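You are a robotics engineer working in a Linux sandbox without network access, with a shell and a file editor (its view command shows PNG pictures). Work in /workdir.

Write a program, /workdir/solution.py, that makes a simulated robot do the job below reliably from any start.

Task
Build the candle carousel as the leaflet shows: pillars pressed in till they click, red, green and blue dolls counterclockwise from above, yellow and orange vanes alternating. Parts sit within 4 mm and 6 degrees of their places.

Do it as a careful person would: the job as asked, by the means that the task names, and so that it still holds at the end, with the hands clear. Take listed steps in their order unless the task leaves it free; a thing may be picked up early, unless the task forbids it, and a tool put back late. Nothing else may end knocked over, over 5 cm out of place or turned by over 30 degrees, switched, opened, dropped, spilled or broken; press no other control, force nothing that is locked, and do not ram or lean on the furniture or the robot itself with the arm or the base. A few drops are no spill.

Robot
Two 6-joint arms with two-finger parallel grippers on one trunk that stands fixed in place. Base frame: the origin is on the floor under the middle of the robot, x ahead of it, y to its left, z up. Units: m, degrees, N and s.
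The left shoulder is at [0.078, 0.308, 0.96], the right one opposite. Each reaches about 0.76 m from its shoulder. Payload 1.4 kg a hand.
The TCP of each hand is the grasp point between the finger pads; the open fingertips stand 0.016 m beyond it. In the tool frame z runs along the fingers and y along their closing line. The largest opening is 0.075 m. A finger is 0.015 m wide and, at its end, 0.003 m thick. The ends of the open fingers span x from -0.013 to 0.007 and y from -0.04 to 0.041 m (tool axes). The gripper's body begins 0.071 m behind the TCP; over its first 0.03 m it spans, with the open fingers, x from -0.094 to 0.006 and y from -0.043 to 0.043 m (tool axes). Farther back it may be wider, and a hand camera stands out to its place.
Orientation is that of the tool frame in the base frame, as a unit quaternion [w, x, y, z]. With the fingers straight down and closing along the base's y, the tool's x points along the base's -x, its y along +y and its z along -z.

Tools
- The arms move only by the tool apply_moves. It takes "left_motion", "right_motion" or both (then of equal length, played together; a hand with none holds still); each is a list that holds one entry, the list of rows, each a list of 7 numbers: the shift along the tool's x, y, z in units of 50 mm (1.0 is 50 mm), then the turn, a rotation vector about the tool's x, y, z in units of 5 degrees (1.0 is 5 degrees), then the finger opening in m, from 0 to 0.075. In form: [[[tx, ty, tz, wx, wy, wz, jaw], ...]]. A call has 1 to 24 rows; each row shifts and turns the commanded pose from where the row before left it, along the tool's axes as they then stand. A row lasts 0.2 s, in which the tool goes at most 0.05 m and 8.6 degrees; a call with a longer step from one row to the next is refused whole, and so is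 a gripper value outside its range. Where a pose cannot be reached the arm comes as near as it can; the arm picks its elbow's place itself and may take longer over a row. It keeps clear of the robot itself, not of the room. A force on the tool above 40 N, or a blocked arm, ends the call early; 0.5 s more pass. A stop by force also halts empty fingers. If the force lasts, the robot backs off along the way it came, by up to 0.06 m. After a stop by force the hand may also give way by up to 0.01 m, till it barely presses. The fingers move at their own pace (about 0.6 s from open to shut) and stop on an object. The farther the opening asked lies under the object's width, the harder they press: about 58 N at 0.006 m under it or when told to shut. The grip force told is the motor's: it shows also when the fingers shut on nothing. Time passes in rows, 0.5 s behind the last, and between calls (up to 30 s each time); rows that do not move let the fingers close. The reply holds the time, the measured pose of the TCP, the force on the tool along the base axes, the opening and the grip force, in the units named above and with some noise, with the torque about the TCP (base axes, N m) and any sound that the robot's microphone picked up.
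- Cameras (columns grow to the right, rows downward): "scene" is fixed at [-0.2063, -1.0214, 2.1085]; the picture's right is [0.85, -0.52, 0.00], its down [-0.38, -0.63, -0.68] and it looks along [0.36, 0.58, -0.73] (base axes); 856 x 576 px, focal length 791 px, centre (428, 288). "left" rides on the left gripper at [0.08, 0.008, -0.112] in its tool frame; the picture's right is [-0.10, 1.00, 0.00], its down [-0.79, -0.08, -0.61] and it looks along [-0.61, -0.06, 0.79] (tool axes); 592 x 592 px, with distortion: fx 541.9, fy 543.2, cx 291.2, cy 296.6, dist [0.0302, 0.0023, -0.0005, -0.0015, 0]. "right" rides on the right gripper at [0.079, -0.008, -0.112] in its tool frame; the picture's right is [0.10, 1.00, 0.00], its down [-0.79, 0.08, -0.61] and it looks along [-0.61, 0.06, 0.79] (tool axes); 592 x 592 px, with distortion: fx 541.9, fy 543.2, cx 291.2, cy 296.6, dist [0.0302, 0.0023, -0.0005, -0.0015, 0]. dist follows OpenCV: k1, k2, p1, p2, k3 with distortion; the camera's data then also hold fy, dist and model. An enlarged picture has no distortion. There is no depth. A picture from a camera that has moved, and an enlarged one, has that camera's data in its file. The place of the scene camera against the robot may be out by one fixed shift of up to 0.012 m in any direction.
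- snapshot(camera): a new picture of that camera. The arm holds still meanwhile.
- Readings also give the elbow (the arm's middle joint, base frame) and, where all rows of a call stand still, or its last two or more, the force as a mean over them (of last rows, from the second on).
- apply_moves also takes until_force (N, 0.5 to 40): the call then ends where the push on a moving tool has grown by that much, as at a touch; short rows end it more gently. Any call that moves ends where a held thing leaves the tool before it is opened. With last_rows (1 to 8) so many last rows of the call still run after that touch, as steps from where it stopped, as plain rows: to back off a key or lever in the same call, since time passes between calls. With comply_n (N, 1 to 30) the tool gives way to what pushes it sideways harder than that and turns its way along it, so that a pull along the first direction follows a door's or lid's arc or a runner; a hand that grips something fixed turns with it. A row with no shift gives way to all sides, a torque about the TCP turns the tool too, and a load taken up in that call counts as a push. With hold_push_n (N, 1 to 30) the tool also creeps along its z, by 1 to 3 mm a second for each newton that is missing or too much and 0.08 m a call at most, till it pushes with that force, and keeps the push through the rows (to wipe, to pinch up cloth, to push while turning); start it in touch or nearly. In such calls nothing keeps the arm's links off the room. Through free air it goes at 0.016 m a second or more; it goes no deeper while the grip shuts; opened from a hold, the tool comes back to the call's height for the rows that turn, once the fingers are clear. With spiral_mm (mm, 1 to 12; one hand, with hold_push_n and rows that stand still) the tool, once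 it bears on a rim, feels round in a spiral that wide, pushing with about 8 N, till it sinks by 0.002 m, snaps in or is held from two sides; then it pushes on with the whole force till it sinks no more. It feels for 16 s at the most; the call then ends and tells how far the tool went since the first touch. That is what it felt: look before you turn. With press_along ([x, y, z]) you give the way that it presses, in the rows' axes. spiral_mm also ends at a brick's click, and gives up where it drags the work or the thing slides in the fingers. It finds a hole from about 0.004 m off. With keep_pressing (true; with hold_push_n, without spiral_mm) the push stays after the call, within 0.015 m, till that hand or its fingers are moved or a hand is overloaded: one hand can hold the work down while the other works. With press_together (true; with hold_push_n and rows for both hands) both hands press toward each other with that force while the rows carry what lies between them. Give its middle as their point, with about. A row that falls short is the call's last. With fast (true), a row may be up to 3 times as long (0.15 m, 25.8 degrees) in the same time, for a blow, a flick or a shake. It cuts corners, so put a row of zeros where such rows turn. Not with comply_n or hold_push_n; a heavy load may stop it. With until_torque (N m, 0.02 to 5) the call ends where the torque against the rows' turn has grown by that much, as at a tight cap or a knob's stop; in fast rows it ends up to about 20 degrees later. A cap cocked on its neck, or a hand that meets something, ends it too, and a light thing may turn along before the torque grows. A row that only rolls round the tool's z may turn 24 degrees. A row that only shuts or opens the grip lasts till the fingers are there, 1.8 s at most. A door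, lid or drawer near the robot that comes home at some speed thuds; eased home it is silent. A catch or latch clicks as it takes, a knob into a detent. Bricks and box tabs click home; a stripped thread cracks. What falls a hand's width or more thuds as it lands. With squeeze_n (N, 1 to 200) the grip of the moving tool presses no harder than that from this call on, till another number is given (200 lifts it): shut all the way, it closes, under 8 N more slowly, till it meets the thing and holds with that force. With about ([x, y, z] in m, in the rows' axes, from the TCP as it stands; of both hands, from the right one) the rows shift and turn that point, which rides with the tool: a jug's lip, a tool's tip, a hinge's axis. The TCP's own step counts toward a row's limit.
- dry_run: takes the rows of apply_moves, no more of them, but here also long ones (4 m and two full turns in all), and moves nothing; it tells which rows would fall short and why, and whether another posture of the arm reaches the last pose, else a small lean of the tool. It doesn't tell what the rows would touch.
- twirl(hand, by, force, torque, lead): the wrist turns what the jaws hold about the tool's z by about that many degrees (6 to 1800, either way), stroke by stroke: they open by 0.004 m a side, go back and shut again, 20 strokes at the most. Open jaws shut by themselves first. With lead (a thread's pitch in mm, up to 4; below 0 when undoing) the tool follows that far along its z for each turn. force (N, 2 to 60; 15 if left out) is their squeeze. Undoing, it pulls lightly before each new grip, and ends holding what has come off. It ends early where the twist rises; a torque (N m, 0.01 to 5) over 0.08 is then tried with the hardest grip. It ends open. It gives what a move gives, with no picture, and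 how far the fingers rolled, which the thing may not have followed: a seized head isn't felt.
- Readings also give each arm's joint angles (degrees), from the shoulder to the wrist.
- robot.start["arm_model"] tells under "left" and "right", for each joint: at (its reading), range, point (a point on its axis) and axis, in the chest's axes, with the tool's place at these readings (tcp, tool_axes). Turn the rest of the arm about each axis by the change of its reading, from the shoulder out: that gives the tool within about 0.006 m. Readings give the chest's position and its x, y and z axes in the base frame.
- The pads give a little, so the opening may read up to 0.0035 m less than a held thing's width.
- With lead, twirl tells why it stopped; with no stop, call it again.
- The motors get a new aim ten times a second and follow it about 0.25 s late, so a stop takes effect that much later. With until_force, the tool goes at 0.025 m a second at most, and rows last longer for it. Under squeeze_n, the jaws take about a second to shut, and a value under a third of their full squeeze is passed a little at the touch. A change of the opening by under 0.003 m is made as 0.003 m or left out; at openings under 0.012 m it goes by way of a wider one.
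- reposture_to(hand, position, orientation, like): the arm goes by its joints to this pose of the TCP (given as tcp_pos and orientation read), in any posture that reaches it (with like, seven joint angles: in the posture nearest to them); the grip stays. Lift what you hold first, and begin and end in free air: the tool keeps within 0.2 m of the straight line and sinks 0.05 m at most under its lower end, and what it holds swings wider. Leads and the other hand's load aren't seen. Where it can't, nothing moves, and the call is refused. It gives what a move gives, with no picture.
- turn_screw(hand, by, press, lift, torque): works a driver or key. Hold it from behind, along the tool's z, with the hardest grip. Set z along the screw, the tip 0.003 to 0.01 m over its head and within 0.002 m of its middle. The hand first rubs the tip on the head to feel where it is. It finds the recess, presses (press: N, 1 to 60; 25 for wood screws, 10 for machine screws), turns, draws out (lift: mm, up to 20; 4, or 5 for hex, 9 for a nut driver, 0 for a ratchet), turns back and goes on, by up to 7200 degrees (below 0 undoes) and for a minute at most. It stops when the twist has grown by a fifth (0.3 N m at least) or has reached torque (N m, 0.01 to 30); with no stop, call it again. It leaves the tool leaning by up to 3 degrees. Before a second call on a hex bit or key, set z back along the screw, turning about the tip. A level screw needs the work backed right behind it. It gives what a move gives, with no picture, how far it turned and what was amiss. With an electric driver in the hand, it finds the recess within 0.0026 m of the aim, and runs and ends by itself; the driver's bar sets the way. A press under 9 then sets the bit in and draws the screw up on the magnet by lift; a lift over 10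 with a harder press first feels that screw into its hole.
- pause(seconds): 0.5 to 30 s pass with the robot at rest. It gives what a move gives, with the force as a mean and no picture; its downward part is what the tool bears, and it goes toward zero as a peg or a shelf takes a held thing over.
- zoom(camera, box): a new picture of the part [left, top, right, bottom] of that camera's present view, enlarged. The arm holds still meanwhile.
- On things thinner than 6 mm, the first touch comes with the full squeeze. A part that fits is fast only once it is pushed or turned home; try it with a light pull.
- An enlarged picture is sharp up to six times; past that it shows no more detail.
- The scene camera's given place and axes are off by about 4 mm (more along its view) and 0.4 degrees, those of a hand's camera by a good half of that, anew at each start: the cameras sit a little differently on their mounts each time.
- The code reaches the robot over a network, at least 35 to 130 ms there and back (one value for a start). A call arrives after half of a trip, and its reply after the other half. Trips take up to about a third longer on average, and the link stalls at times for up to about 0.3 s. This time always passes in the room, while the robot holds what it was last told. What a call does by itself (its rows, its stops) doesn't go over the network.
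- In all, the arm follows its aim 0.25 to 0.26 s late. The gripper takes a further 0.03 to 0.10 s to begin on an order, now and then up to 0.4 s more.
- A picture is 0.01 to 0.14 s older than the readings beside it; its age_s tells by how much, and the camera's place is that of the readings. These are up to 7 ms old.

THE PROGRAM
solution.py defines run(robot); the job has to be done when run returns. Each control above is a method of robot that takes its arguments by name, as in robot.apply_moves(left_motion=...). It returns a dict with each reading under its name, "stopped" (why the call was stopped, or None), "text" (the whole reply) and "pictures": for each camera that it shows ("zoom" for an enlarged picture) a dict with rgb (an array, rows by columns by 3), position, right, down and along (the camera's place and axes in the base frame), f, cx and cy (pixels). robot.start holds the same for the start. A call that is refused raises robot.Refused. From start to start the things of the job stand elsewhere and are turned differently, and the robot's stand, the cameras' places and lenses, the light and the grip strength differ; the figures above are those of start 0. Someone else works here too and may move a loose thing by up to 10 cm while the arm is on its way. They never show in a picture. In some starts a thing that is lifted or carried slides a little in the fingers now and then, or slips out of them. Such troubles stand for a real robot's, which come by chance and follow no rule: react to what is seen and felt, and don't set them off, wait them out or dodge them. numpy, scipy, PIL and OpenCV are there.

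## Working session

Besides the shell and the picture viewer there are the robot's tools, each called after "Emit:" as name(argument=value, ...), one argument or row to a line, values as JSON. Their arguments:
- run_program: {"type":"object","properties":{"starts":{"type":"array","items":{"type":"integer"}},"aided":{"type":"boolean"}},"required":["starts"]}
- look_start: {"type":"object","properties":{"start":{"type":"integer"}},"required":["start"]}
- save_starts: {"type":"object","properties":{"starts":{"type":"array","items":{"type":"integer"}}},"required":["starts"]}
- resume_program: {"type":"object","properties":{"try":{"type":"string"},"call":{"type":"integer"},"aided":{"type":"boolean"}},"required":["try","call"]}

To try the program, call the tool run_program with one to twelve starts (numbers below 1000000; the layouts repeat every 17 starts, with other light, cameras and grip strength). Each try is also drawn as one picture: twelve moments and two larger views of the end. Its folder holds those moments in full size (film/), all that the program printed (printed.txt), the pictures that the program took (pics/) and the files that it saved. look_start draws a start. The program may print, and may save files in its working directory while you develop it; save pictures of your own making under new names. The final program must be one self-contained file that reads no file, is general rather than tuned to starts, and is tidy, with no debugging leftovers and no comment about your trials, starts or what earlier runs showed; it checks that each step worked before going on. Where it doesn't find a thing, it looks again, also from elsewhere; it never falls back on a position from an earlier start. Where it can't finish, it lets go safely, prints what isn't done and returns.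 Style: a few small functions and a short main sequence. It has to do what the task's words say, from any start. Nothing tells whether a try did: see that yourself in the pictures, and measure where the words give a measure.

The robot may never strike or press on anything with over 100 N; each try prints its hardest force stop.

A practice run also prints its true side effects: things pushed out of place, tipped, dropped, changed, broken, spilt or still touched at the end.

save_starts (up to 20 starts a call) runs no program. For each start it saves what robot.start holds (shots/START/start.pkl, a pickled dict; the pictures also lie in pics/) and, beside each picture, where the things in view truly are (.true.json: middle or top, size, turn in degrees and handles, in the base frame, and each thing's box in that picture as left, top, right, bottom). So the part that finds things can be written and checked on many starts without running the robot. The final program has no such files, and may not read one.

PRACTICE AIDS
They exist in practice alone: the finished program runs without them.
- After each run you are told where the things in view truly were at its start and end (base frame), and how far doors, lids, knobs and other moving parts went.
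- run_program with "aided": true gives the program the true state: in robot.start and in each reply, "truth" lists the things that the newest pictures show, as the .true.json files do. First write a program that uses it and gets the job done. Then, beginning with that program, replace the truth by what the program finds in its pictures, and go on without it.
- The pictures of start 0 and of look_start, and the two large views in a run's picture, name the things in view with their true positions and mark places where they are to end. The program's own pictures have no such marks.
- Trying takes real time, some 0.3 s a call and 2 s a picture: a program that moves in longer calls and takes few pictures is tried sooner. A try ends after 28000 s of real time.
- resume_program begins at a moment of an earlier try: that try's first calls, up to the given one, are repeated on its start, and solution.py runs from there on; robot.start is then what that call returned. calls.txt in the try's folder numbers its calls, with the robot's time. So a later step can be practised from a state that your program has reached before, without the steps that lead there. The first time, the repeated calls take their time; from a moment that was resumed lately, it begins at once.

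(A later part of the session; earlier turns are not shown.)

```bash
cd /workdir; cat src/d_arm.py
```

```text
# ---------------------------------------------------------------- the arms

JOINTS = [0, 1, 3, 4, 5, 6]
SLACK = np.array([0.2, 0.3, 0.3, 0.3, 0.25, 0.25]) * DEG
FRICTION = np.array([0.3, 1.4, 1.2, 1.15, 1.0, 0.8]) * DEG
SWING = np.array([0.7, 1.1, 1.5, 1.8, 1.6, 1.4]) * DEG
SHOULDER = np.eye(6)[1]
STIFFNESS = np.array([80, 80, 80, 20, 10, 10])
ELBOW_LEAST = 24 * DEG
OPEN = 0.075


class Failed(Exception):
    """A step did not work."""


def tool_pose(point, heading, tilt):
    """The tool at a point, its fingers leaning from straight down toward the heading."""
    return pose(point, UP * heading) @ pose(turn=[0, np.pi - tilt, 0])


def shifted(frame, shift):
    return pose(shift) @ frame


class Chain:
    """Kinematics of one arm, for many postures at once."""

    def __init__(self, start, side):
        model, chest = start["arm_model"][side], np.array(start["chest position"])
        self.at, self.limits = np.radians(model["at"])[JOINTS], np.radians(model["range"])[JOINTS].T
        self.points, self.axes = np.array(model["point"])[JOINTS] + chest, unit(np.array(model["axis"])[JOINTS])
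        self.tool = pose(model["tcp"] + chest, rotvec(np.array(model["tool_axes"]).T))
        self.screws = np.zeros((6, 4, 4))
        self.screws[:, :3, :3] = np.cross(np.eye(3), self.axes[:, None])
        self.screws[:, :3, 3] = np.cross(self.points, self.axes)

    def forward(self, q):
        """The tool's pose and its Jacobian."""
        angles = (q - self.at)[..., None, None]
        links = np.eye(4) + np.sin(angles) * self.screws + (1 - np.cos(angles)) * (self.screws @ self.screws)
        for k in range(1, 6):
            links[..., k, :, :] = links[..., k - 1, :, :] @ links[..., k, :, :]
        frame = links[..., 5, :, :] @ self.tool
        axes = (links[..., :3, :3] @ self.axes[..., None])[..., 0]
        points = (links[..., :3, :3] @ self.points[..., None])[..., 0] + links[..., :3, 3]
        return frame, np.concatenate([np.cross(axes, frame[..., None, :3, 3] - points), axes], -1).swapaxes(-1, -2)

    def inverse(self, frames, near=None):
        """Joint angles for these poses, and whether each is reached."""
        q = np.broadcast_to(np.radians([0, 40, 80, 30, 90, 0]) if near is None else near, frames.shape[:-2] + (6,))
        for _ in range(30):
            now, jacobian = self.forward(q)
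            error = np.concatenate([frames[..., :3, 3] - now[..., :3, 3],
                                    rotvec(frames[..., :3, :3] @ now[..., :3, :3].swapaxes(-1, -2))], -1)
            if np.abs(error).max() < 1e-6:
                break
            turned_over = jacobian.swapaxes(-1, -2)
            step = np.linalg.solve(turned_over @ jacobian + 1e-5 * np.eye(6), turned_over @ error[..., None])[..., 0]
            q = np.clip(q + step / np.maximum(1, np.abs(step).max(-1, keepdims=True) / 0.4), *self.limits)
        return q, np.abs(error).max(-1) < 1e-4


class Friction:
    """How far each motor's aim has to run ahead of its joint: a sag that wanders and a drag, learnt from the moves."""
    WANDER, SCATTER = np.array([0.02, 0.06, 0.13, 0.1, 0.04, 0.02]) * DEG, np.array([0.08, 0.15, 0.25, 0.25, 0.12, 0.12]) * DEG

    def __init__(self):
        self.lag, self.doubt = np.c_[np.zeros(6), FRICTION], np.zeros((6, 2, 2))
        self.forget(20, 0.2)

    def forget(self, moves, share=0.0):
        self.doubt = self.doubt + np.c_[moves * self.WANDER ** 2, (share * FRICTION) ** 2][..., None] * np.eye(2)

    def lead(self, steps=0.0):
        return self.lag[:, 0] + self.lag[:, 1] * np.sign(steps) * (np.abs(steps) > 0.02 * DEG)

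    def learn(self, ways, leads):
        terms = np.c_[np.abs(ways), ways]
        shared = (self.doubt @ terms[..., None])[..., 0]
        gain = shared / ((shared * terms).sum(1) + self.SCATTER ** 2)[:, None]
        self.lag = self.lag + gain * (leads - self.lead(ways)).clip(-1.5 * DEG, 1.5 * DEG)[:, None]
        self.lag[:, 1] = self.lag[:, 1].clip(0.6 * FRICTION, 1.4 * FRICTION)
        self.doubt = self.doubt - gain[..., None] * shared[:, None]


class Offsets(Node):
    """Six joint errors."""

    def correct(self, step):
        self.local = self.local + step


class Arm(Offsets):
    """The true tool frame of one arm: the joint readings plus a lasting bias and a passing slack."""

    def __init__(self, world, robot, side):
        super().__init__(world, None, np.zeros(6), SLACK)
        self.bias = Offsets(world, None, np.zeros(6), np.array([1.2, 1.5, 1.5, 2, 2, 2]) * DEG)
        self.robot, self.side, self.chain = robot, side, Chain(robot.start, side)
        self.q, self.jaw, self.held, self.clicked = self.chain.at, OPEN, None, False
        self.friction = Friction()
        self.fingers = [Thing(world, "finger", finger_shape(side), self) for side in (-1, 1)]
        self.read(robot.start)
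        self.aim, self.commanded = self.q, self.chain.forward(self.q)[0]
        picture = robot.start["pictures"][side]
        self.mount = inv(self.commanded) @ self.camera_pose(picture)
        self.camera = Node(world, self, self.mount, spread(2, 2.5, 0.2, 0.2))
        grey = picture["rgb"][-80:].mean((0, 1))  # the gripper's body fills the picture's lower edge
        self.camera.gains = np.float32(grey.min() / grey / 255)
        self.parts = self.fingers + [Thing(world, "palm", PALM, self),
                                     Thing(world, "camera", camera_shape(self.mount), self.camera, inv(self.mount))]
        for part in self.parts:
            part.found = True

    @property
    def true(self):
        return self.q + self.bias.local + self.local

    @property
    def frame(self):
        return self.chain.forward(self.true)[0]

    def twists(self, about):
        frame, jacobian = self.chain.forward(self.true)
        jacobian[:3] += np.cross(jacobian[3:].T, about - frame[:3, 3]).T
        out = np.zeros((6, len(self.world.cov)))
        out[:, self.terms] = out[:, self.bias.terms] = jacobian
        return out

    @staticmethod
    def camera_pose(picture):
        return pose(picture["position"], rotvec(np.c_[picture["right"], picture["down"], picture["along"]]))

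    def moved_to(self, q):
        """Takes new joint readings; the slack is the less known the farther the joints went."""
        travel = np.abs(q - self.q)
        keep = np.exp(-travel / (4 * DEG) - travel.max() / (30 * DEG))
        self.q, self.local = q, self.local * keep
        self.world.cov[self.terms] *= keep[:, None]
        self.world.cov[:, self.terms] *= keep
        self.loosen(SLACK * np.sqrt(1 - keep ** 2))
        self.bias.loosen(np.full(6, 0.04 * DEG * np.sqrt(travel.max())))
        self.friction.forget(1 + travel.max() / (5 * DEG), 0.1 * np.sqrt(travel.max()))

    def read(self, reply):
        q = np.radians(reply[self.side + "_joint angles"])[JOINTS]
        frame, jacobian = self.chain.forward(q)
        miss = reply[self.side + "_tcp_pos"] - frame[:3, 3]
        self.moved_to(q + jacobian[:3].T @ np.linalg.solve(jacobian[:3] @ jacobian[:3].T + 0.01 * np.eye(3), miss))
        self.gap = reply[self.side + "_finger_gap"]
        self.clicked = self.clicked or any(sound in reply.get("text", "") for sound in ("click", "snap"))
        for finger, side in zip(self.fingers, (-1, 1)):
            finger.local = pose([0, side * self.gap / 2, 0])

    def view(self):
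        picture = self.robot.snapshot(camera=self.side)["pictures"][self.side]
        log('      C', data=inv(self.chain.forward(self.q)[0]) @ self.camera_pose(picture), side=self.side)
        return View(picture, self.camera)

    def send(self, aims, **options):
        """Gives the motors these joint aims, one a row. Tells whether the rows ran without a stop."""
        rows, last, before = [], self.commanded, self.aim
        for aim in np.clip(aims, self.chain.limits[0] + 0.5 * DEG, self.chain.limits[1] - 0.5 * DEG):
            whole = inv(last) @ self.chain.forward(aim)[0]
            count = int(1 + max(np.linalg.norm(whole[:3, 3]) / 0.044, np.linalg.norm(rotvec(whole[:3, :3])) / (7.5 * DEG)))
            for q in np.linspace(before, aim, count + 1)[1:]:
                frame = self.chain.forward(q)[0]
                step, last = inv(last) @ frame, frame
                rows.append((q, frame, [*(step[:3, 3] / 0.05).tolist(), *(rotvec(step[:3, :3]) / (5 * DEG)).tolist(), self.jaw]))
            before = aim
        for k in range(0, len(rows), 24):
            reply = self.robot.apply_moves(**{self.side + "_motion": [[row for _, _, row in rows[k:k + 24]]]}, **options)
            self.aim, self.commanded, _ = rows[k:k + 24][-1]
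            self.read(reply)
            if reply["stopped"]:
                self.aim, self.commanded = self.q, self.chain.forward(self.q)[0]
                return False
        return True

    def bear(self, force):
        """The extra aim with which the joints press straight down with this force."""
        return -force * self.chain.forward(self.q)[1][2] / STIFFNESS

    def follow(self, postures, force=None):
        """Goes through these true postures, one a row. With no force to press at the end, it learns the friction."""
        start, lead = self.q, self.friction.lead
        qs = np.r_[[start], np.array(postures) - (self.true - start)]
        steps = np.diff(qs, axis=0)
        aims = qs[1:] + lead(steps)
        ending = [aims[-1] + self.bear(force or 0) * share for share in ((0.4, 0.8, 1, 1) if force else (1, 1))]
        if not self.send([start + 0.3 * lead() + 0.7 * lead(steps[0]), *aims, *ending]):
            return False
        ways = np.sign(steps[-1]) * (np.abs(steps[-1]) > 0.02 * DEG)
        slid = ((qs[-1] - qs[-5:]) * ways).max(0) > 0.4 * DEG
        log('      J', ((self.q - qs[-1]) / DEG * 100).round().astype(int), (ways * slid).astype(int), force, side=self.side, data=(self.q, self.aim, ways * slid, force, qs))
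        if force is None:
            self.friction.learn(ways * slid, self.aim - self.q)
        return True

    def posture(self, frames):
        """True joint angles for true tool poses, and whether each can be reached with some room to spare."""
        q, reached = self.chain.inverse(frames)
        read = q - self.bias.local
        room = (read > self.chain.limits[0] + 4 * DEG) & (read < self.chain.limits[1] - 4 * DEG)
        return q, reached & room.all(-1) & (q[..., 2] > ELBOW_LEAST)

    def glide(self, *frames, step=0.005, force=None):
        """Goes straight through tool poses that lie close together."""
        postures, place = [self.true], self.place
        for frame in frames:
            goal, reached = self.chain.inverse(frame, postures[-1])
            if not reached:
                raise Failed("a pose is out of reach")
            length = max(np.linalg.norm(frame[:3, 3] - place), np.abs(goal - postures[-1]).max() * 0.1, 1e-6)
            postures += list(np.linspace(postures[-1], goal, int(np.ceil(length / step)) + 1)[1:])
            place = frame[:3, 3]
        return self.follow(postures[1:], force)

    def nudge(self, turns):
        """Turns joints by less than they would slip from rest: they swing back and come anew, always from one side."""
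        back = np.minimum(turns - SWING, 0) * (turns != 0)
        self.follow([self.true + back + (turns - back) * share for share in (0, 0, 0.35, 0.7, 1)])

    def set_jaw(self, opening, **options):
        self.jaw = float(opening)
        self.send([self.q + self.friction.lead()] * 2, **options)


# ---------------------------------------------------------------- keeping clear

def obstacles(arm, but=()):
    return np.vstack([carry(thing.frame, thing.shape.skin) for thing in arm.world.things
                      if thing.found and not thing.hangs_on(arm) and thing not in but])


def hand_shapes(arm, opening=None):
    """The shapes that ride on the tool, each with its pose there."""
    shapes = [(thing.shape, inv(arm.frame) @ thing.frame) for thing in arm.world.things
              if thing.hangs_on(arm) and thing not in arm.fingers]
    return shapes + [(finger.shape, finger.local if opening is None else pose([0, side * opening / 2, 0]))
                     for finger, side in zip(arm.fingers, (-1, 1))]


def clearance(arm, postures, points, shapes, far=0.05, floor=TABLE):
    """For each posture, the least distance of the hand, its load and the wrist from these points and the table."""
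    out = np.full(len(postures), far)
    for group, qs in ((shapes, postures), ([(WRIST, np.eye(4))], postures * [1, 1, 1, 1, 1, 0])):
        hulls = [(carry(local, corners), planes @ inv(local)) for shape, local in group for corners, planes in shape.hulls]
        every = np.vstack([corners for corners, _ in hulls])
        bounds = [(corners.min(0), corners.max(0)) for corners, _ in hulls]
        for k, frame in enumerate(arm.chain.forward(qs)[0]):
            placed = carry(frame, every)
            out[k] = min(out[k], placed[:, 2].min() - floor)
            near = carry(inv(frame), inside(points, placed.min(0) - out[k], placed.max(0) + out[k]))
            for (low, high), (_, planes) in zip(bounds, hulls):
                close = inside(near, low - max(out[k], 0), high + max(out[k], 0))
                if len(close):
                    out[k] = min(out[k], np.maximum(depth_outside(planes, close), np.maximum(low - close, close - high).max(1)).min())
    return out


def inside(points, low, high):
    for axis in (2, 1, 0):
        points = points[(points[:, axis] > low[axis]) & (points[:, axis] < high[axis])]
    return points


def leg(arm, start, end, points, shapes, least):
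    """The rows of a straight move of the joints, the shorter the less room there is; None if it is blocked."""
    ends = arm.chain.forward(np.array([start, end]))[0][:, :3, 3]
    length = max(np.linalg.norm(ends[1] - ends[0]), 0.25 * np.abs(end - start).max(), 1e-4)
    done, rows = 0.0, []
    while done < 1:
        posture = start + done * (end - start)
        room = clearance(arm, posture[None], points, shapes)[0]
        if room < least(posture):
            return None
        done = min(1.0, done + np.clip(0.7 * room, 0.004, 0.035) / length)
        rows.append(start + done * (end - start))
    return rows


def route(arm, start, goal, points, shapes):
    """Rows from one posture to another that keep clear of the points: out, across and in. None if there are none."""
    ends = arm.chain.forward(np.array([start, goal]))[0]
    room = np.minimum(clearance(arm, np.array([start, goal]), points, shapes), 0.008) - 1.5 * MM

    def least(posture):
        away = np.linalg.norm(ends[:, :3, 3] - arm.chain.forward(posture)[0][:3, 3], axis=1)
        return min(0.015, (room + 0.12 * np.maximum(away - 0.06, 0)).min())

    ways = []
    for end, posture in zip(ends, (start, goal)):
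        back = unit(end[:3, 0] * [1, 1, 0])
        shifts = [UP * up + back * out for up in (0.04, 0.09, 0.15, 0.22) for out in (0, 0.4 * up, 0.8 * up)]
        vias, reached = arm.posture(np.array([shifted(end, shift) for shift in shifts + [back * 0.05, back * -0.03 + UP * 0.09]]))
        legs = [(via, leg(arm, posture, via, points, shapes, least)) for via in vias[reached]]
        ways.append([(posture, [])] + [(via, rows) for via, rows in legs if rows])
    best = None
    for (out, first), (back, last) in sorted(((a, b) for a in ways[0] for b in ways[1]), key=lambda p: len(p[0][1] + p[1][1])):
        if best and len(first + last) + np.abs(out - back).max() * 0.25 / 0.035 >= 0.85 * len(best):
            continue
        middle = leg(arm, out, back, points, shapes, least)
        if middle:
            rows = first + middle + (last[-2::-1] + [goal] if last else [])
            best = min(best or rows, rows, key=len)
    return best


def travel(arm, frame, but=()):
    """Takes the tool to a pose along a free way."""
    goal, reached = arm.chain.inverse(frame)
    rows = reached and route(arm, arm.true, goal, obstacles(arm, but), hand_shapes(arm, None if arm.held else arm.jaw))
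    if not rows:
        raise Failed("no free way for the %s arm" % arm.side)
    if not arm.follow(rows[:-1] + [(rows[-1] + ([arm.true] + rows)[-2]) / 2, rows[-1]]):
        raise Failed("the %s arm was stopped on its way" % arm.side)
```

```bash
cd /workdir; cat src/e_kit.py src/f_plan.py
```

```text
# ---------------------------------------------------------------- finding the parts

HAND = "finger", "palm", "camera"


class Loose(Thing):
    """A thing that stands on the table, and the patch of colour by which it is picked out."""

    def __init__(self, world, name, shape, patch, yaws=(0,), period=None, slip=8, ahead=0):
        super().__init__(world, name, shape)
        self.patch, self.yaws, self.period, self.slip, self.ahead = patch, yaws, period, slip, ahead
        self.drift = spread(1, 0.05, 0.02, 0.5 * bool(period or len(yaws) > 1))


class Kit:
    """The robot's arms and all the parts."""

    def __init__(self, robot):
        world = self.world = World()
        self.arms = self.left, self.right = Arm(world, robot, "left"), Arm(world, robot, "right")
        self.left.other, self.right.other = self.right, self.left
        turns = np.array([0, -20, 20, -40, 40, -60, 60, -80, 80])
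        self.base = Loose(world, "base", BASE, ("wood", 20, 100, 0.55), [-90], 180, 25)
        self.holder = Loose(world, "holder", HOLDER, ("white", 34, 55, 0.55), turns - 90, slip=12)
        self.rack = Loose(world, "rack", RACK, ("vane", 35, 100, 0.18), turns[:5], slip=40, ahead=50)
        self.bridge = Loose(world, "bridge", BRIDGE, ("green", 15, 40, 0.3), turns - 90, slip=35)
        self.hub = Loose(world, "hub", HUB, ("wood", 16, 39, 0.55), period=60)
        self.dolls = [Loose(world, colour + " doll", doll_shape(colour), (colour, 26, 18, 0.35)) for colour in ("red", "green", "blue")]
        self.lights = [Loose(world, "tea light", LIGHT, ("white", 15, 18, 0.55), slip=4) for _ in range(4)]
        self.turntable = Thing(world, "turntable", TURNTABLE, self.holder, spot(0, 0, HOLDER_TOP), spread(0.3, 0.4, 0.4))
        self.pillars = [Thing(world, "pillar", PILLAR, self.holder, spot(x, 0, HOLDER_TOP), spread(0.4, 0.4, 0.7)) for x in (150, 95)]
        self.vanes = [Thing(world, "vane", vane_shape("vane"), self.rack, spot(0, y, RACK_TOP) @ pose(turn=[0, DEG, 0]),
                            spread(0.4, 0.4, 1, 1)) for y in range(125, -126, -50)]
        self.tints = np.zeros(6)

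    def missing(self):
        return [thing for thing in self.world.things if thing.parent is None and not thing.found]


def candidates(view, thing):
    """Places in a picture that have the thing's colour and that no other known thing accounts for."""
    places, eye = view.blobs(*thing.patch), view.camera.place
    ground = eye + (places - eye) * (TABLE + 2 * MM - eye[2]) / (places[:, 2:] - eye[2])
    others = [other for other in view.world.things if other.found and not other.hangs_on(thing)]
    return places[~view.hidden(ground, view.project(ground), others)]


def guesses(view, thing, near):
    """Frames at which to look for a loose thing, each with how far it may lie from there."""
    places = [place for place in candidates(view, thing)
              if near is None or np.linalg.norm((place - near)[:2]) < 0.13 + thing.ahead * MM]
    known = thing.place.any()
    yaws = [yaw_of(thing.frame)] if known and len(thing.family()) > 1 else np.radians(thing.yaws)
    frames = [(pose([*place[:2], TABLE], UP * yaw) @ spot(-thing.ahead, 0, 0), thing.slip * MM) for yaw in yaws for place in places[:3]]
    return frames + [(pose([*thing.place[:2], TABLE], UP * yaw_of(thing.frame)), 0.04)] * int(known and thing.slip > 10)


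def seek(view, thing, near=None):
    """Looks for a loose thing anywhere in a picture, or within a hand's width of a place."""
    world, family = view.world, thing.family()
    before, known, best = world.save(), thing.found, (0.62, None)
    for member in family:
        member.found = True
    for frame, slip in guesses(view, thing, near):
        world.restore(before)
        thing.hang(None, frame, spread(100, 0.1, 0.05, 5 * (len(thing.yaws) > 1 or len(family) > 1)))
        if view.shows(family) < 0.5 or (view.fit(thing, 0.35, family, slip) or 0) < 0.35:
            continue
        if thing.period and len(family) == 1:
            view.spin(thing, thing.period)
        thing.loosen(3 * thing.drift)
        share = view.fit(thing, 0.35, family) or 0
        if share > best[0] and view.shows(family) > 0.65:
            best = share, world.save()
        if best[0] > 0.7:
            break
    world.restore(best[1] or before)
    for member in family:
        member.found = known or best[1] is not None
    return best[1] is not None


def track(view, wanted=()):
    """Fits the wanted things, and before them all others that the picture shows well. Gives the share seen of each."""
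    things = [thing for thing in view.world.things if thing.found and thing.name not in HAND and thing not in wanted]
    sizes = {thing: view.outline(thing)[3].sum() for thing in things}
    things = [thing for thing in sorted(things, key=sizes.get, reverse=True)
              if sizes[thing] > 100 or (sizes[thing] > 20 and view.shows([thing]) > 0.6)]
    return {thing: view.fit(thing, 0.55) for thing in things + list(wanted)}


def lookout(arm, x, y):
    """A tool pose high over this place, looking outward from the shoulder and as steeply down as the arm allows."""
    shoulder = arm.chain.points[0]
    frames = np.array([tool_pose([x, y, 1.01], np.arctan2(y - shoulder[1], x - shoulder[0]), tilt * DEG) for tilt in range(4, 50, 2)])
    return frames[arm.posture(frames)[1].argmax()]


def survey(kit):
    """Looks over the table from above until every part is found."""
    for places in (((0.38, 0.12), (0.43, 0.32), (0.27, 0.36)), ((0.42, 0.2), (0.4, 0.48), (0.25, 0.22))):
        for arm, side in ((kit.left, 1), (kit.right, -1)):
            for x, y in places:
                travel(arm, lookout(arm, x, side * y))
                view = arm.view()
                view.fit(arm.fingers[0], 0.65, arm.fingers)
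                track(view)
                for thing in kit.missing():
                    seek(view, thing)
                kit.tints += [view.tint(vane) if vane.found else 0 for vane in kit.vanes]
        if not kit.missing() and (np.abs(kit.tints) > 20).sum() >= 5:
            return
    raise Failed("not found: " + ", ".join(thing.name for thing in kit.missing()))


# ---------------------------------------------------------------- choosing grasps

ROUND = [spot(0, 0, 0, yaw) for yaw in range(0, 360, 12)]
TILTS = np.arange(8, 53, 4) * DEG
BACK = spot(0, 0, -45)


class Grip:
    """How a kind of part is held: the fingertips' height over its origin, its width there, how much wider the jaws
    open, how deep it goes into its seat (all in mm), the squeeze (N), and the places and headings for the hand."""

    def __init__(self, tips, width, play, depth, squeeze, sites=ROUND):
        self.tips, self.width, self.opening, self.depth = tips * MM, width * MM, (width + play) * MM, depth * MM
        self.squeeze, self.sites = squeeze, sites
        upright = [tool_pose(UP * (tips + 6.1 * np.sin(tilt) + 6 * np.cos(tilt)) * MM, 0, tilt) @ spot(0, 0, -10) for tilt in TILTS]
        self.holds = np.array(sites)[:, None] @ np.array(upright)  # the tool's poses in the part's frame, by site and tilt


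POCKET_WALLS = [spot(0, 0, 0, yaw) @ spot(0, side * 113.8, 0) for yaw in range(45, 360, 90) for side in (-1, 1)]
GRIPS = {"base": Grip(15.2, 8.2, 16, 0, 200, POCKET_WALLS), "turntable": Grip(108, 9.2, 24, 14, 40),
         "doll": Grip(9, 26, 18, 5, 20), "pillar": Grip(78, 17, 20, 13, 200), "tea light": Grip(8, 38, 14, 5, 12),
         "bridge": Grip(3, 26, 22, 43, 40, [spot(0, 0, 0), spot(0, 0, 0, 180)]),
         "hub": Grip(21, 17.7, 22, 15.4, 30), "vane": Grip(7.5, 12.9, 6, 15, 25, [spot(3, 0, 0)])}
BRIDGE_HOOK = Grip(4, 0, 60, 0, 0, [spot(0, side * 31, 0, side * 90) for side in (-1, 1)])


def grip_of(part):
    return next(grip for name, grip in GRIPS.items() if part.name.endswith(name))


def ease(arm, part, frame, grip, holds, least=1.5 * MM):
    """How good each hold is for taking or leaving a part that stands at this frame: the room round the hand in mm,
    less a toll on awkward postures. Below 0 it is of no use."""
    tools = frame @ holds
    flat = tools.reshape(-1, 4, 4)
    postures, reached = arm.posture(np.array([flat, shifted(flat, UP * (grip.depth + 0.008)), flat @ BACK]))
    points = obstacles(arm, [part] + arm.other.parts)
    points = points[points[:, 2] > frame[2, 3] + grip.tips - 0.5 * MM]
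    shapes = [shape for shape in hand_shapes(arm, grip.opening) if shape[0] is not part.shape]
    room = np.where(reached.all(0), 0.012, -1.0)
    for station in postures:
        left = room > least
        room[left] = np.minimum(room[left], clearance(arm, station[left], points, shapes, 0.012, 0))
    _, _, elbow, _, side, roll = np.degrees(postures[0]).T
    toll = ((side - 90) / 50) ** 2 + (roll / 80) ** 2 + (np.maximum(70 - elbow, 0) / 30) ** 2 + (lean_of(flat) / DEG / 60 - 3) ** 2
    return np.where(room > least, (room - least + MM) / MM / (1 + toll / 3), -1).reshape(tools.shape[:-2])


def best_of(scores):
    """The index of the best score; None if all are of no use."""
    return np.unravel_index(scores.argmax(), scores.shape) if scores.max() > 0 else None


def choose_grasp(kit, parts, seat):
    """The arm, part and hold that serve best both for taking one of these parts and for leaving it in the seat."""
    grip, scores = grip_of(parts[0]), []
    for arm in kit.arms:
        leaving = ease(arm, parts[0], seat.frame, grip, seat.turns[:, None] @ grip.holds[0]).max(0)
        taking = np.array([ease(arm, part, part.frame, grip, grip.holds) for part in parts])
        scores.append(np.minimum(taking, leaving) + 0.2 * np.maximum(taking, leaving) * ((taking > 0) & (leaving > 0)))
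    choice = best_of(np.array(scores))
    log('  plan', choice, np.max(scores))
    return choice and (kit.arms[choice[0]], parts[choice[1]], grip.holds[choice[2:]])


def way_of(thing, shift, turn):
    """A thing's frames as it is shifted and turned."""
    count = int(2 + abs(turn) / (15 * DEG) + np.linalg.norm(shift) / 0.03)
    return [shifted(thing.frame, shift * share) @ pose(turn=UP * turn * share) for share in np.linspace(0, 1, count)]


def choose_stroke(kit, thing, grip, way):
    """The free arm and the hold that bring a thing farthest along a way, and that much of the way."""
    start, local = thing.frame, thing.local
    scores, best = np.array([np.full(grip.holds.shape[:2], -1 if arm.held else np.inf) for arm in kit.arms]), None
    for done, frame in enumerate(way):
        thing.local = local @ inv(start) @ frame
        for arm, score in zip(kit.arms, scores):
            if score.max() > 0:
                score[score > 0] = np.minimum(score[score > 0], ease(arm, thing, frame, grip, grip.holds[score > 0]))
        if scores.max() < (min(3.5, (grip.opening - grip.width) / MM / 4) if best else 0):
            break
        side, *choice = best_of(scores)
        best = done and (kit.arms[side], grip.holds[tuple(choice)], way[1:done + 1])
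        log('  stroke', done, len(way) - 1, side, choice, scores.max())
    thing.local = local
    if not best:
        raise Failed("the %s cannot be moved on" % thing.name)
    return best


def roomiest(kit, thing, frames, wanted):
    """Of these frames for a thing on the table, the one with the most room round it; else the nearest to the wanted."""
    others = cKDTree(obstacles(kit.left, thing.family() + kit.right.parts))
    return max(frames, key=lambda frame: min(others.query(carry(frame, thing.shape.points))[0].min(), 0.022)
               - 0.2 * np.linalg.norm(frame[:3, 3] - wanted[:3, 3]) - 0.02 * abs(yaw_of(inv(wanted) @ frame)))
```

```bash
cd /workdir; cat src/g_hand.py src/h_main.py
```

```text
# ---------------------------------------------------------------- handling

def refit(view, thing):
    """Fits a thing that is not quite as expected, allowing it ever more to have shifted."""
    tries = []
    for wider in (0, 3, 8):
        before = view.world.save()
        thing.loosen(thing.drift * wider)
        tries.append(((view.fit(thing, 0.4) or 0) - 0.01 * wider, view.world.save()))
        view.world.restore(before)
    share, state = max(tries, key=lambda entry: entry[0])
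    if share > 0.42:
        view.world.restore(state)
    return share > 0.42 or (thing.root().parent is None and seek(view, thing.root(), thing.root().place))


def look(arm, *wanted):
    """Takes a picture and fits what it shows. The wanted things may have shifted; each must be seen."""
    if arm.held and arm.gap < grip_of(arm.held).width - 6 * MM:
        raise Failed("the %s slipped out of the fingers" % arm.held.name)
    for thing in wanted:
        thing.loosen(thing.drift)
    view = arm.view()
    shares = track(view, wanted)
    for thing in wanted:
        if not (shares[thing] or 0) >= 0.55 and not refit(view, thing):
            for member in thing.root().family():
                member.found = member is arm.held
            raise Failed("the %s is not where it should be" % thing.name)
    return view


def park(arm):
    rest = lookout(arm, 0.27, np.sign(arm.chain.points[0, 1]) * 0.36)
    if np.linalg.norm(arm.place - rest[:3, 3]) > 0.05:
        travel(arm, rest)


def reach(arm, part, grip, hold):
    """Brings the open hand round a part."""
    park(arm.other)
    arm.jaw = grip.opening
    travel(arm, part.frame @ hold @ BACK @ spot(0, 0, -15))
    near_enough = np.clip((grip.opening - grip.width) / 4, 1.5 * MM, 3 * MM)
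    expected = part.place
    look(arm, part)
    for stations in ((40, 26), (12,), (0,), (15, 0), (15, 0), (15, 0)):
        if np.linalg.norm(part.place - expected) > 0.02:
            raise Failed("the %s has moved" % part.name)
        arm.glide(*(part.frame @ hold @ spot(0, 0, -back) for back in stations), step=0.003 + stations[-1] * 1e-4)
        look(arm, part)
        goal = part.frame @ hold
        miss = inv(goal) @ arm.frame
        log('   miss', miss[:3, 3] / MM, rotvec(miss[:3, :3]) / DEG, 'z %.1f' % ((arm.place[2] - goal[2, 3]) / MM))
        if np.linalg.norm(miss[:3, 3]) < near_enough and abs(arm.place[2] - goal[2, 3]) < 1.6 * MM:
            return


def grab(arm, part, grip):
    """Shuts the fingers on a part."""
    arm.set_jaw(0, squeeze_n=grip.squeeze)
    arm.set_jaw(0)
    log('   gap %.1f' % (arm.gap / MM))
    if not -4 * MM < arm.gap - grip.width < 2.5 * MM:
        arm.set_jaw(grip.opening)
        raise Failed("the fingers missed the " + part.name)


def pick(arm, part, hold):
    """Takes a part and lifts it clear; from then on it rides with the tool."""
    grip = grip_of(part)
    reach(arm, part, grip, hold)
    local, keyed = inv(arm.frame) @ part.frame, len(grip.holds) < 3
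    grab(arm, part, grip)
    local[1, 3] = 0
    part.hang(arm, local, spread(1, 1, 1.5, 1.5 * keyed))
    arm.held, arm.clicked, part.drift = part, False, spread(0.3, 0.3, 0.4, 0.4 * keyed)
    start = arm.frame
    arm.glide(shifted(start, UP * (grip.depth + 0.002)), step=0.003, force=0)
    arm.glide(shifted(start, UP * (grip.depth + 0.02)), force=0)
    arm.friction.forget(5)
    look(arm, part)


def let_go(arm, grip):
    """Opens the hand and draws it back."""
    arm.held = None
    arm.set_jaw(grip.opening)
    arm.set_jaw(grip.opening)
    arm.glide(arm.frame @ spot(0, 0, -15), arm.frame @ BACK, step=0.006)


def drag(arm, thing, way):
    """Takes a thing that the hand holds or touches through these frames, without lifting it."""
    local, movable = inv(thing.frame) @ arm.frame, thing.parent is None
    arm.glide(*(frame @ local for frame in way), step=0.008, force=0)
    behind = arm.chain.inverse(way[-1] @ local, arm.true)[0] - arm.true
    arm.follow([arm.true + behind * share for share in (1, 1.4, 1.8)], 0)
    moved = inv(thing.frame) @ arm.frame @ inv(local)
    thing.correct(np.r_[moved[:2, 3] * movable, 0, 0, 0, yaw_of(moved)])
    thing.loosen(spread(6 * movable, yaw=6))


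def steer(kit, thing, grip, goal):
    """Slides or turns a thing, stroke by stroke, to about this frame. A grip with no squeeze only pushes."""
    for _ in range(6):
        shift = (goal[:3, 3] - thing.place) * [1, 1, 0] * (thing.parent is None)
        turn = wrap(yaw_of(goal) - yaw_of(thing.frame))
        log('  left to go', shift / MM, turn / DEG)
        if np.linalg.norm(shift) < 0.017 and abs(turn) < 12 * DEG:
            return
        arm, hold, way = choose_stroke(kit, thing, grip, way_of(thing, shift, turn))
        reach(arm, thing, grip, hold)
        if grip.squeeze:
            grab(arm, thing, grip)
        drag(arm, thing, way)
        let_go(arm, grip)
        look(arm, thing)
    raise Failed("the %s does not go where it is wanted" % thing.name)


# ---------------------------------------------------------------- putting in

class Seat:
    """The place of a part on its owner. With no period (degrees) the part may face any way. It has to be lined up to
    within the slack (mm) where it meets the rim; the rim lies as high as the part goes deep, less the free way (mm)."""

    def __init__(self, owner, local, period=None, slack=0.5, free=0, clicks=False):
        self.owner, self.local, self.period = owner, local, period and period * DEG
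        self.slack, self.free, self.clicks = slack * MM, free * MM, clicks
        self.turns = np.array([spot(0, 0, 0, yaw) for yaw in range(0, 360, period or 12)])

    @property
    def frame(self):
        return self.owner.frame @ self.local

    def facing(self, frame):
        """The seat, turned by whole periods (or freely) so that it faces most like this frame."""
        turn = yaw_of(inv(self.frame) @ frame)
        return self.frame @ pose(turn=UP * (turn - wrap(turn, self.period) if self.period else turn))

    def height(self, part):
        return (inv(self.frame) @ part.frame)[2, 3]

    def rim(self, part):
        return grip_of(part).depth - self.free

    def holds(self, part):
        """Whether the part sits well here."""
        miss = inv(self.facing(part.frame)) @ part.frame
        return np.linalg.norm(miss[:3, 3]) < 3.2 * MM and np.linalg.norm(rotvec(miss[:3, :3])) < 5 * DEG


def landing(arm, part, goal):
    """The turns of the shoulder and the two wrist bends that land the foot of a held part as at the goal frame, and
    by how much it lands aside if either bend is left out."""
    foot, turns = UP * part.shape.points[:, 2].min(), np.zeros(6)
    for _ in range(3):
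        frame, jacobian = arm.chain.forward(arm.true + turns)
        point = carry(frame @ part.local, foot)
        lever = jacobian[:3] + np.cross(jacobian[3:].T, point - frame[:3, 3]).T
        turns[[1, 3, 4]] += np.linalg.solve(lever[:, [1, 3, 4]], carry(goal, foot) - point)
    return turns, np.linalg.norm(lever - np.outer(lever[:, 1], lever[2] / lever[2, 1]), axis=0) * np.abs(turns)


def dip(arm, turn, force=None):
    """Lowers or raises the tool by the shoulder alone: the other joints stay stuck, so the way is known exactly."""
    arm.follow([arm.true + SHOULDER * part for part in np.linspace(0, turn, 2 + int(abs(turn) / (0.35 * DEG)))[1:]], force)


def line_up(arm, part, seat, aside):
    """Brings a held part close over its seat, so that a dip of the shoulder lands it there. Gives that dip."""
    for count in range(16):
        look(arm, seat.owner, part)
        goal = shifted(seat.facing(part.frame), UP * seat.rim(part) + aside)
        if np.linalg.norm((goal[:3, 3] - part.place)[:2]) > 0.025:
            raise Failed("the seat of the %s has moved" % part.name)
        turns, misses = landing(arm, part, goal)
        posture = arm.chain.inverse(goal @ inv(part.local), arm.true)[0]
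        crooked = np.linalg.norm(rotvec((inv(goal) @ arm.chain.forward(arm.true + turns)[0] @ part.local)[:3, :3]))
        over = part.place[2] - goal[2, 3] - seat.free
        log('   hover', (inv(goal) @ part.frame)[:3, 3] / MM, 'crooked %.1f' % (crooked / DEG), 'turns', np.round(turns / DEG, 2).tolist(), misses[3:5] / MM)
        if crooked > (1 if seat.free else 1.5) * DEG or over > 14 * MM:
            arm.nudge(posture - arm.true - SHOULDER * (seat.free + 7 * MM) / -arm.chain.forward(posture)[1][2, 1])
        elif misses.max() < seat.slack * (1 + count / 15):
            break
        elif over < 2 * MM:
            dip(arm, -0.8 * DEG)
        else:
            arm.nudge(turns * (misses > 0.7 * seat.slack))
    return turns[1]


def wriggle(arm, goal, force):
    """Presses toward a tool pose while the wrist goes round in small circles."""
    centre = arm.chain.inverse(goal, arm.true)[0] - (arm.true - arm.q) + arm.friction.lead(SHOULDER) + arm.bear(force)
    angles = np.arange(13) * np.pi / 3
    size = (1.6 + 0.9 * np.sin(angles / 4)) * DEG
    circle = np.outer(size * np.cos(angles), np.eye(6)[3]) + np.outer(size * np.sin(angles), np.eye(6)[4])
    arm.send([*(centre + circle), centre, centre])


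def ease_in(arm, part, seat, aside):
    """Lowers a held part into its seat. Tells whether it got there."""
    dip(arm, line_up(arm, part, seat, aside) + 1.3 * DEG, 0)
    log('   dipped', (inv(seat.frame) @ part.frame)[:3, 3] / MM)
    for attempt in range(4):
        look(arm, seat.owner, part)
        log('   seen', (inv(seat.frame) @ part.frame)[:3, 3] / MM, rotvec((inv(seat.facing(part.frame)) @ part.frame)[:3, :3]) / DEG)
        if seat.height(part) < (5 if seat.clicks else 1.8) * MM:
            return True
        if seat.height(part) > seat.rim(part) - 2 * MM or attempt == 3:
            return False
        goal = seat.facing(part.frame) @ inv(part.local)
        if attempt:
            wriggle(arm, goal, 3)
        else:
            arm.glide(goal, step=0.003, force=3)


def press_home(arm, part):
    for force in (12, 20, 27, 33, 33):
        if not arm.clicked:
            arm.follow([arm.true], force)
            log('   pressed', force, arm.clicked, part.place / MM)
    if not arm.clicked:
        raise Failed("the %s did not click" % part.name)


def put_in(arm, part, seat):
    """Carries a held part to its seat and puts it in. After a miss it lifts the part and aims a little differently,
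    mostly along the line of sight, where the pictures tell least."""
    grip, random, aside = grip_of(part), np.random.default_rng(), np.zeros(3)
    holds = seat.turns @ inv(part.local)
    choice = best_of(ease(arm, part, seat.frame, grip, holds, -2 * MM))
    if choice is None:
        raise Failed("the seat of the %s is out of reach" % part.name)
    park(arm.other)
    travel(arm, shifted(seat.frame @ holds[choice], UP * (grip.depth + 0.02)))
    part.loosen(3 * part.drift)
    for attempt in range(12):
        if ease_in(arm, part, seat, aside):
            return seat.clicks and press_home(arm, part)
        sight = arm.camera.place - part.place
        misjudged = np.clip((seat.height(part) - seat.rim(part)) / sight[2], -0.01, 0.01) * random.uniform(0, 1)
        aside = (sight * misjudged + random.normal(size=3) * seat.slack * min(attempt / 3, 1.5)) * [1, 1, 0]
        dip(arm, (grip.depth + 0.007 - seat.height(part)) / arm.chain.forward(arm.q)[1][2, 1])
    raise Failed("the %s did not go in" % part.name)


def leave(arm, part, seat):
    """Lets go of a part in its seat and checks how it sits."""
    part.hang(seat.owner, inv(seat.owner.frame) @ seat.facing(part.frame), part.drift * 2)
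    let_go(arm, grip_of(part))
    look(arm, seat.owner, part)
    miss = inv(seat.facing(part.frame)) @ part.frame
    log('   sits', miss[:3, 3] / MM, rotvec(miss[:3, :3]) / DEG)
    if not seat.holds(part):
        raise Failed("the %s does not sit well" % part.name)
    part.built_in = seat


def fetch(kit, parts, seat):
    """Takes one of these like parts for the seat, first of all one that sits badly there. Gives the arm and the part."""
    for arm in kit.arms:
        if arm.held in parts:
            return arm, arm.held
    parts = [part for part in parts if not part.built_in]
    grasp = choose_grasp(kit, [part for part in parts if part.parent is seat.owner] or parts, seat)
    if grasp is None:
        raise Failed("no grasp for the " + parts[0].name)
    pick(*grasp)
    return grasp[:2]


def install(kit, parts, seat):
    arm, part = fetch(kit, parts, seat)
    put_in(arm, part, seat)
    leave(arm, part, seat)
    return arm


# ---------------------------------------------------------------- the leaflet's steps

def bearing(seat):
    """In which direction a seat lies from its owner's middle."""
    return np.arctan2(*(seat.frame[:3, 3] - seat.owner.place)[1::-1])


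def renumber(thing, period, yaw):
    """Counts the like seats of a round thing from the one that lies nearest to this direction (degrees)."""
    off = yaw_of(thing.frame) - yaw * DEG
    thing.correct(np.r_[np.zeros(5), wrap(off, period * DEG) - off])


def begin(kit):
    for arm in kit.arms:
        arm.glide(lookout(arm, *arm.place[:2]), step=0.03)
    survey(kit)
    for rank, index in enumerate(kit.tints.argsort()):
        kit.vanes[index].name = "orange vane" if rank < 3 else "yellow vane"
    log('NOTE tints', kit.tints.round())


def turn_base(kit, yaw):
    """Sets the base near the front edge, where both hands reach into it."""
    frames = [spot(485, y, TABLE / MM, yaw) for y in range(0, 81, 5)]
    steer(kit, kit.base, GRIPS["base"], roomiest(kit, kit.base, frames, frames[8]))


def fit_turntable(kit):
    arm = install(kit, [kit.turntable], Seat(kit.base, spot(0, 0, BASE_TOP), slack=0.7))
    arm.view().spin(kit.turntable, 120)
    kit.turntable.drift = spread(0.2, 0.1, 0.3, 2)
    renumber(kit.turntable, 120, 145)


def fit_doll(kit, number):
    seat = Seat(kit.turntable, spot(0, 0, 0, 120 * number) @ spot(DOLL_SPAN, 0, DISC_TOP - 5))
    beyond = wrap(bearing(seat) - 150 * DEG)
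    if abs(beyond) > 70 * DEG:
        steer(kit, kit.turntable, GRIPS["turntable"], kit.turntable.frame @ pose(turn=UP * (np.sign(beyond) * 45 * DEG - beyond)))
    install(kit, [kit.dolls[number]], seat)


def fit_pillar(kit, side):
    install(kit, kit.pillars, Seat(kit.base, spot(side * PILLAR_SPAN, 0, BASE_TOP), slack=0.7, clicks=True))


def fit_light(kit, angle):
    install(kit, kit.lights, Seat(kit.base, spot(0, 0, 0, angle) @ spot(LIGHT_SPAN, 0, BASE_TOP - 5), slack=0.35))


def fit_bridge(kit):
    bridge, seat = kit.bridge, Seat(kit.base, spot(0, 0, BASE_TOP + PILLAR_TOP), 180, 0.5, free=15.4)
    if bridge.parent is None and not choose_grasp(kit, [bridge], seat):
        renumber(bridge, 180, -90)
        frames = [spot(x, y, TABLE / MM, yaw) for x in (560, 580, 600) for y in range(250, 311, 20) for yaw in (-68, -112)]
        steer(kit, bridge, BRIDGE_HOOK, roomiest(kit, bridge, frames, bridge.frame))
    install(kit, [bridge], seat)
    kit.turntable.drift = spread(0.1, 0.05, 0.05, 2)


def fit_hub(kit):
    arm = install(kit, [kit.hub], Seat(kit.turntable, spot(0, 0, SHAFT_TOP)))
    arm.view().spin(kit.hub, 60)
    kit.hub.drift = spread(0.15, 0.1, 0.4, 1.5)
    renumber(kit.hub, 60, 45)


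def fit_vane(kit, number):
    """Puts a vane into the slot that faces the right hand's way, and by it turns the next slot there."""
    seat = Seat(kit.hub, spot(0, 0, 0, 60 * number) @ spot(SLOT_SPAN, 0, HUB_TOP), 360, 0.25)
    handles = [vane.local @ GRIPS["vane"].sites[0] for vane in kit.vanes if vane.built_in]
    if not handles:
        renumber(kit.hub, 60, 45)
    elif abs(wrap(bearing(seat) - 45 * DEG)) > 35 * DEG:
        steer(kit, kit.hub, Grip(7.5, 12.9, 6, 0, 25, handles), kit.hub.frame @ pose(turn=UP * wrap(55 * DEG - bearing(seat))))
    arm, vane = fetch(kit, [vane for vane in kit.vanes if vane.name.startswith(("yellow", "orange")[number % 2])], seat)
    put_in(arm, vane, seat)
    if number < 5:
        drag(arm, kit.hub, way_of(kit.hub, 0 * UP, -bearing(seat))[1:])
    leave(arm, vane, seat)


# ---------------------------------------------------------------- when things go wrong

def recover(kit):
    """After a step has failed: frees the hands, and looks for whatever is no longer where it was."""
    for arm in kit.arms:
        if arm.held and arm.gap < grip_of(arm.held).width - 6 * MM:
            arm.held.hang(None, arm.held.frame, np.zeros(6))
            arm.held.found, arm.held = False, None
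        if not arm.held:
            arm.set_jaw(min(arm.gap + 0.006, OPEN))
    for arm in kit.arms:
        park(arm)
    if kit.missing():
        survey(kit)


def persist(kit, step, *details):
    """Does a step, and after a failure does it again."""
    for attempt in range(5):
        try:
            if attempt:
                recover(kit)
            return step(kit, *details)
        except Failed as trouble:
            log('TROUBLE', trouble)
            last = trouble
    raise last
```

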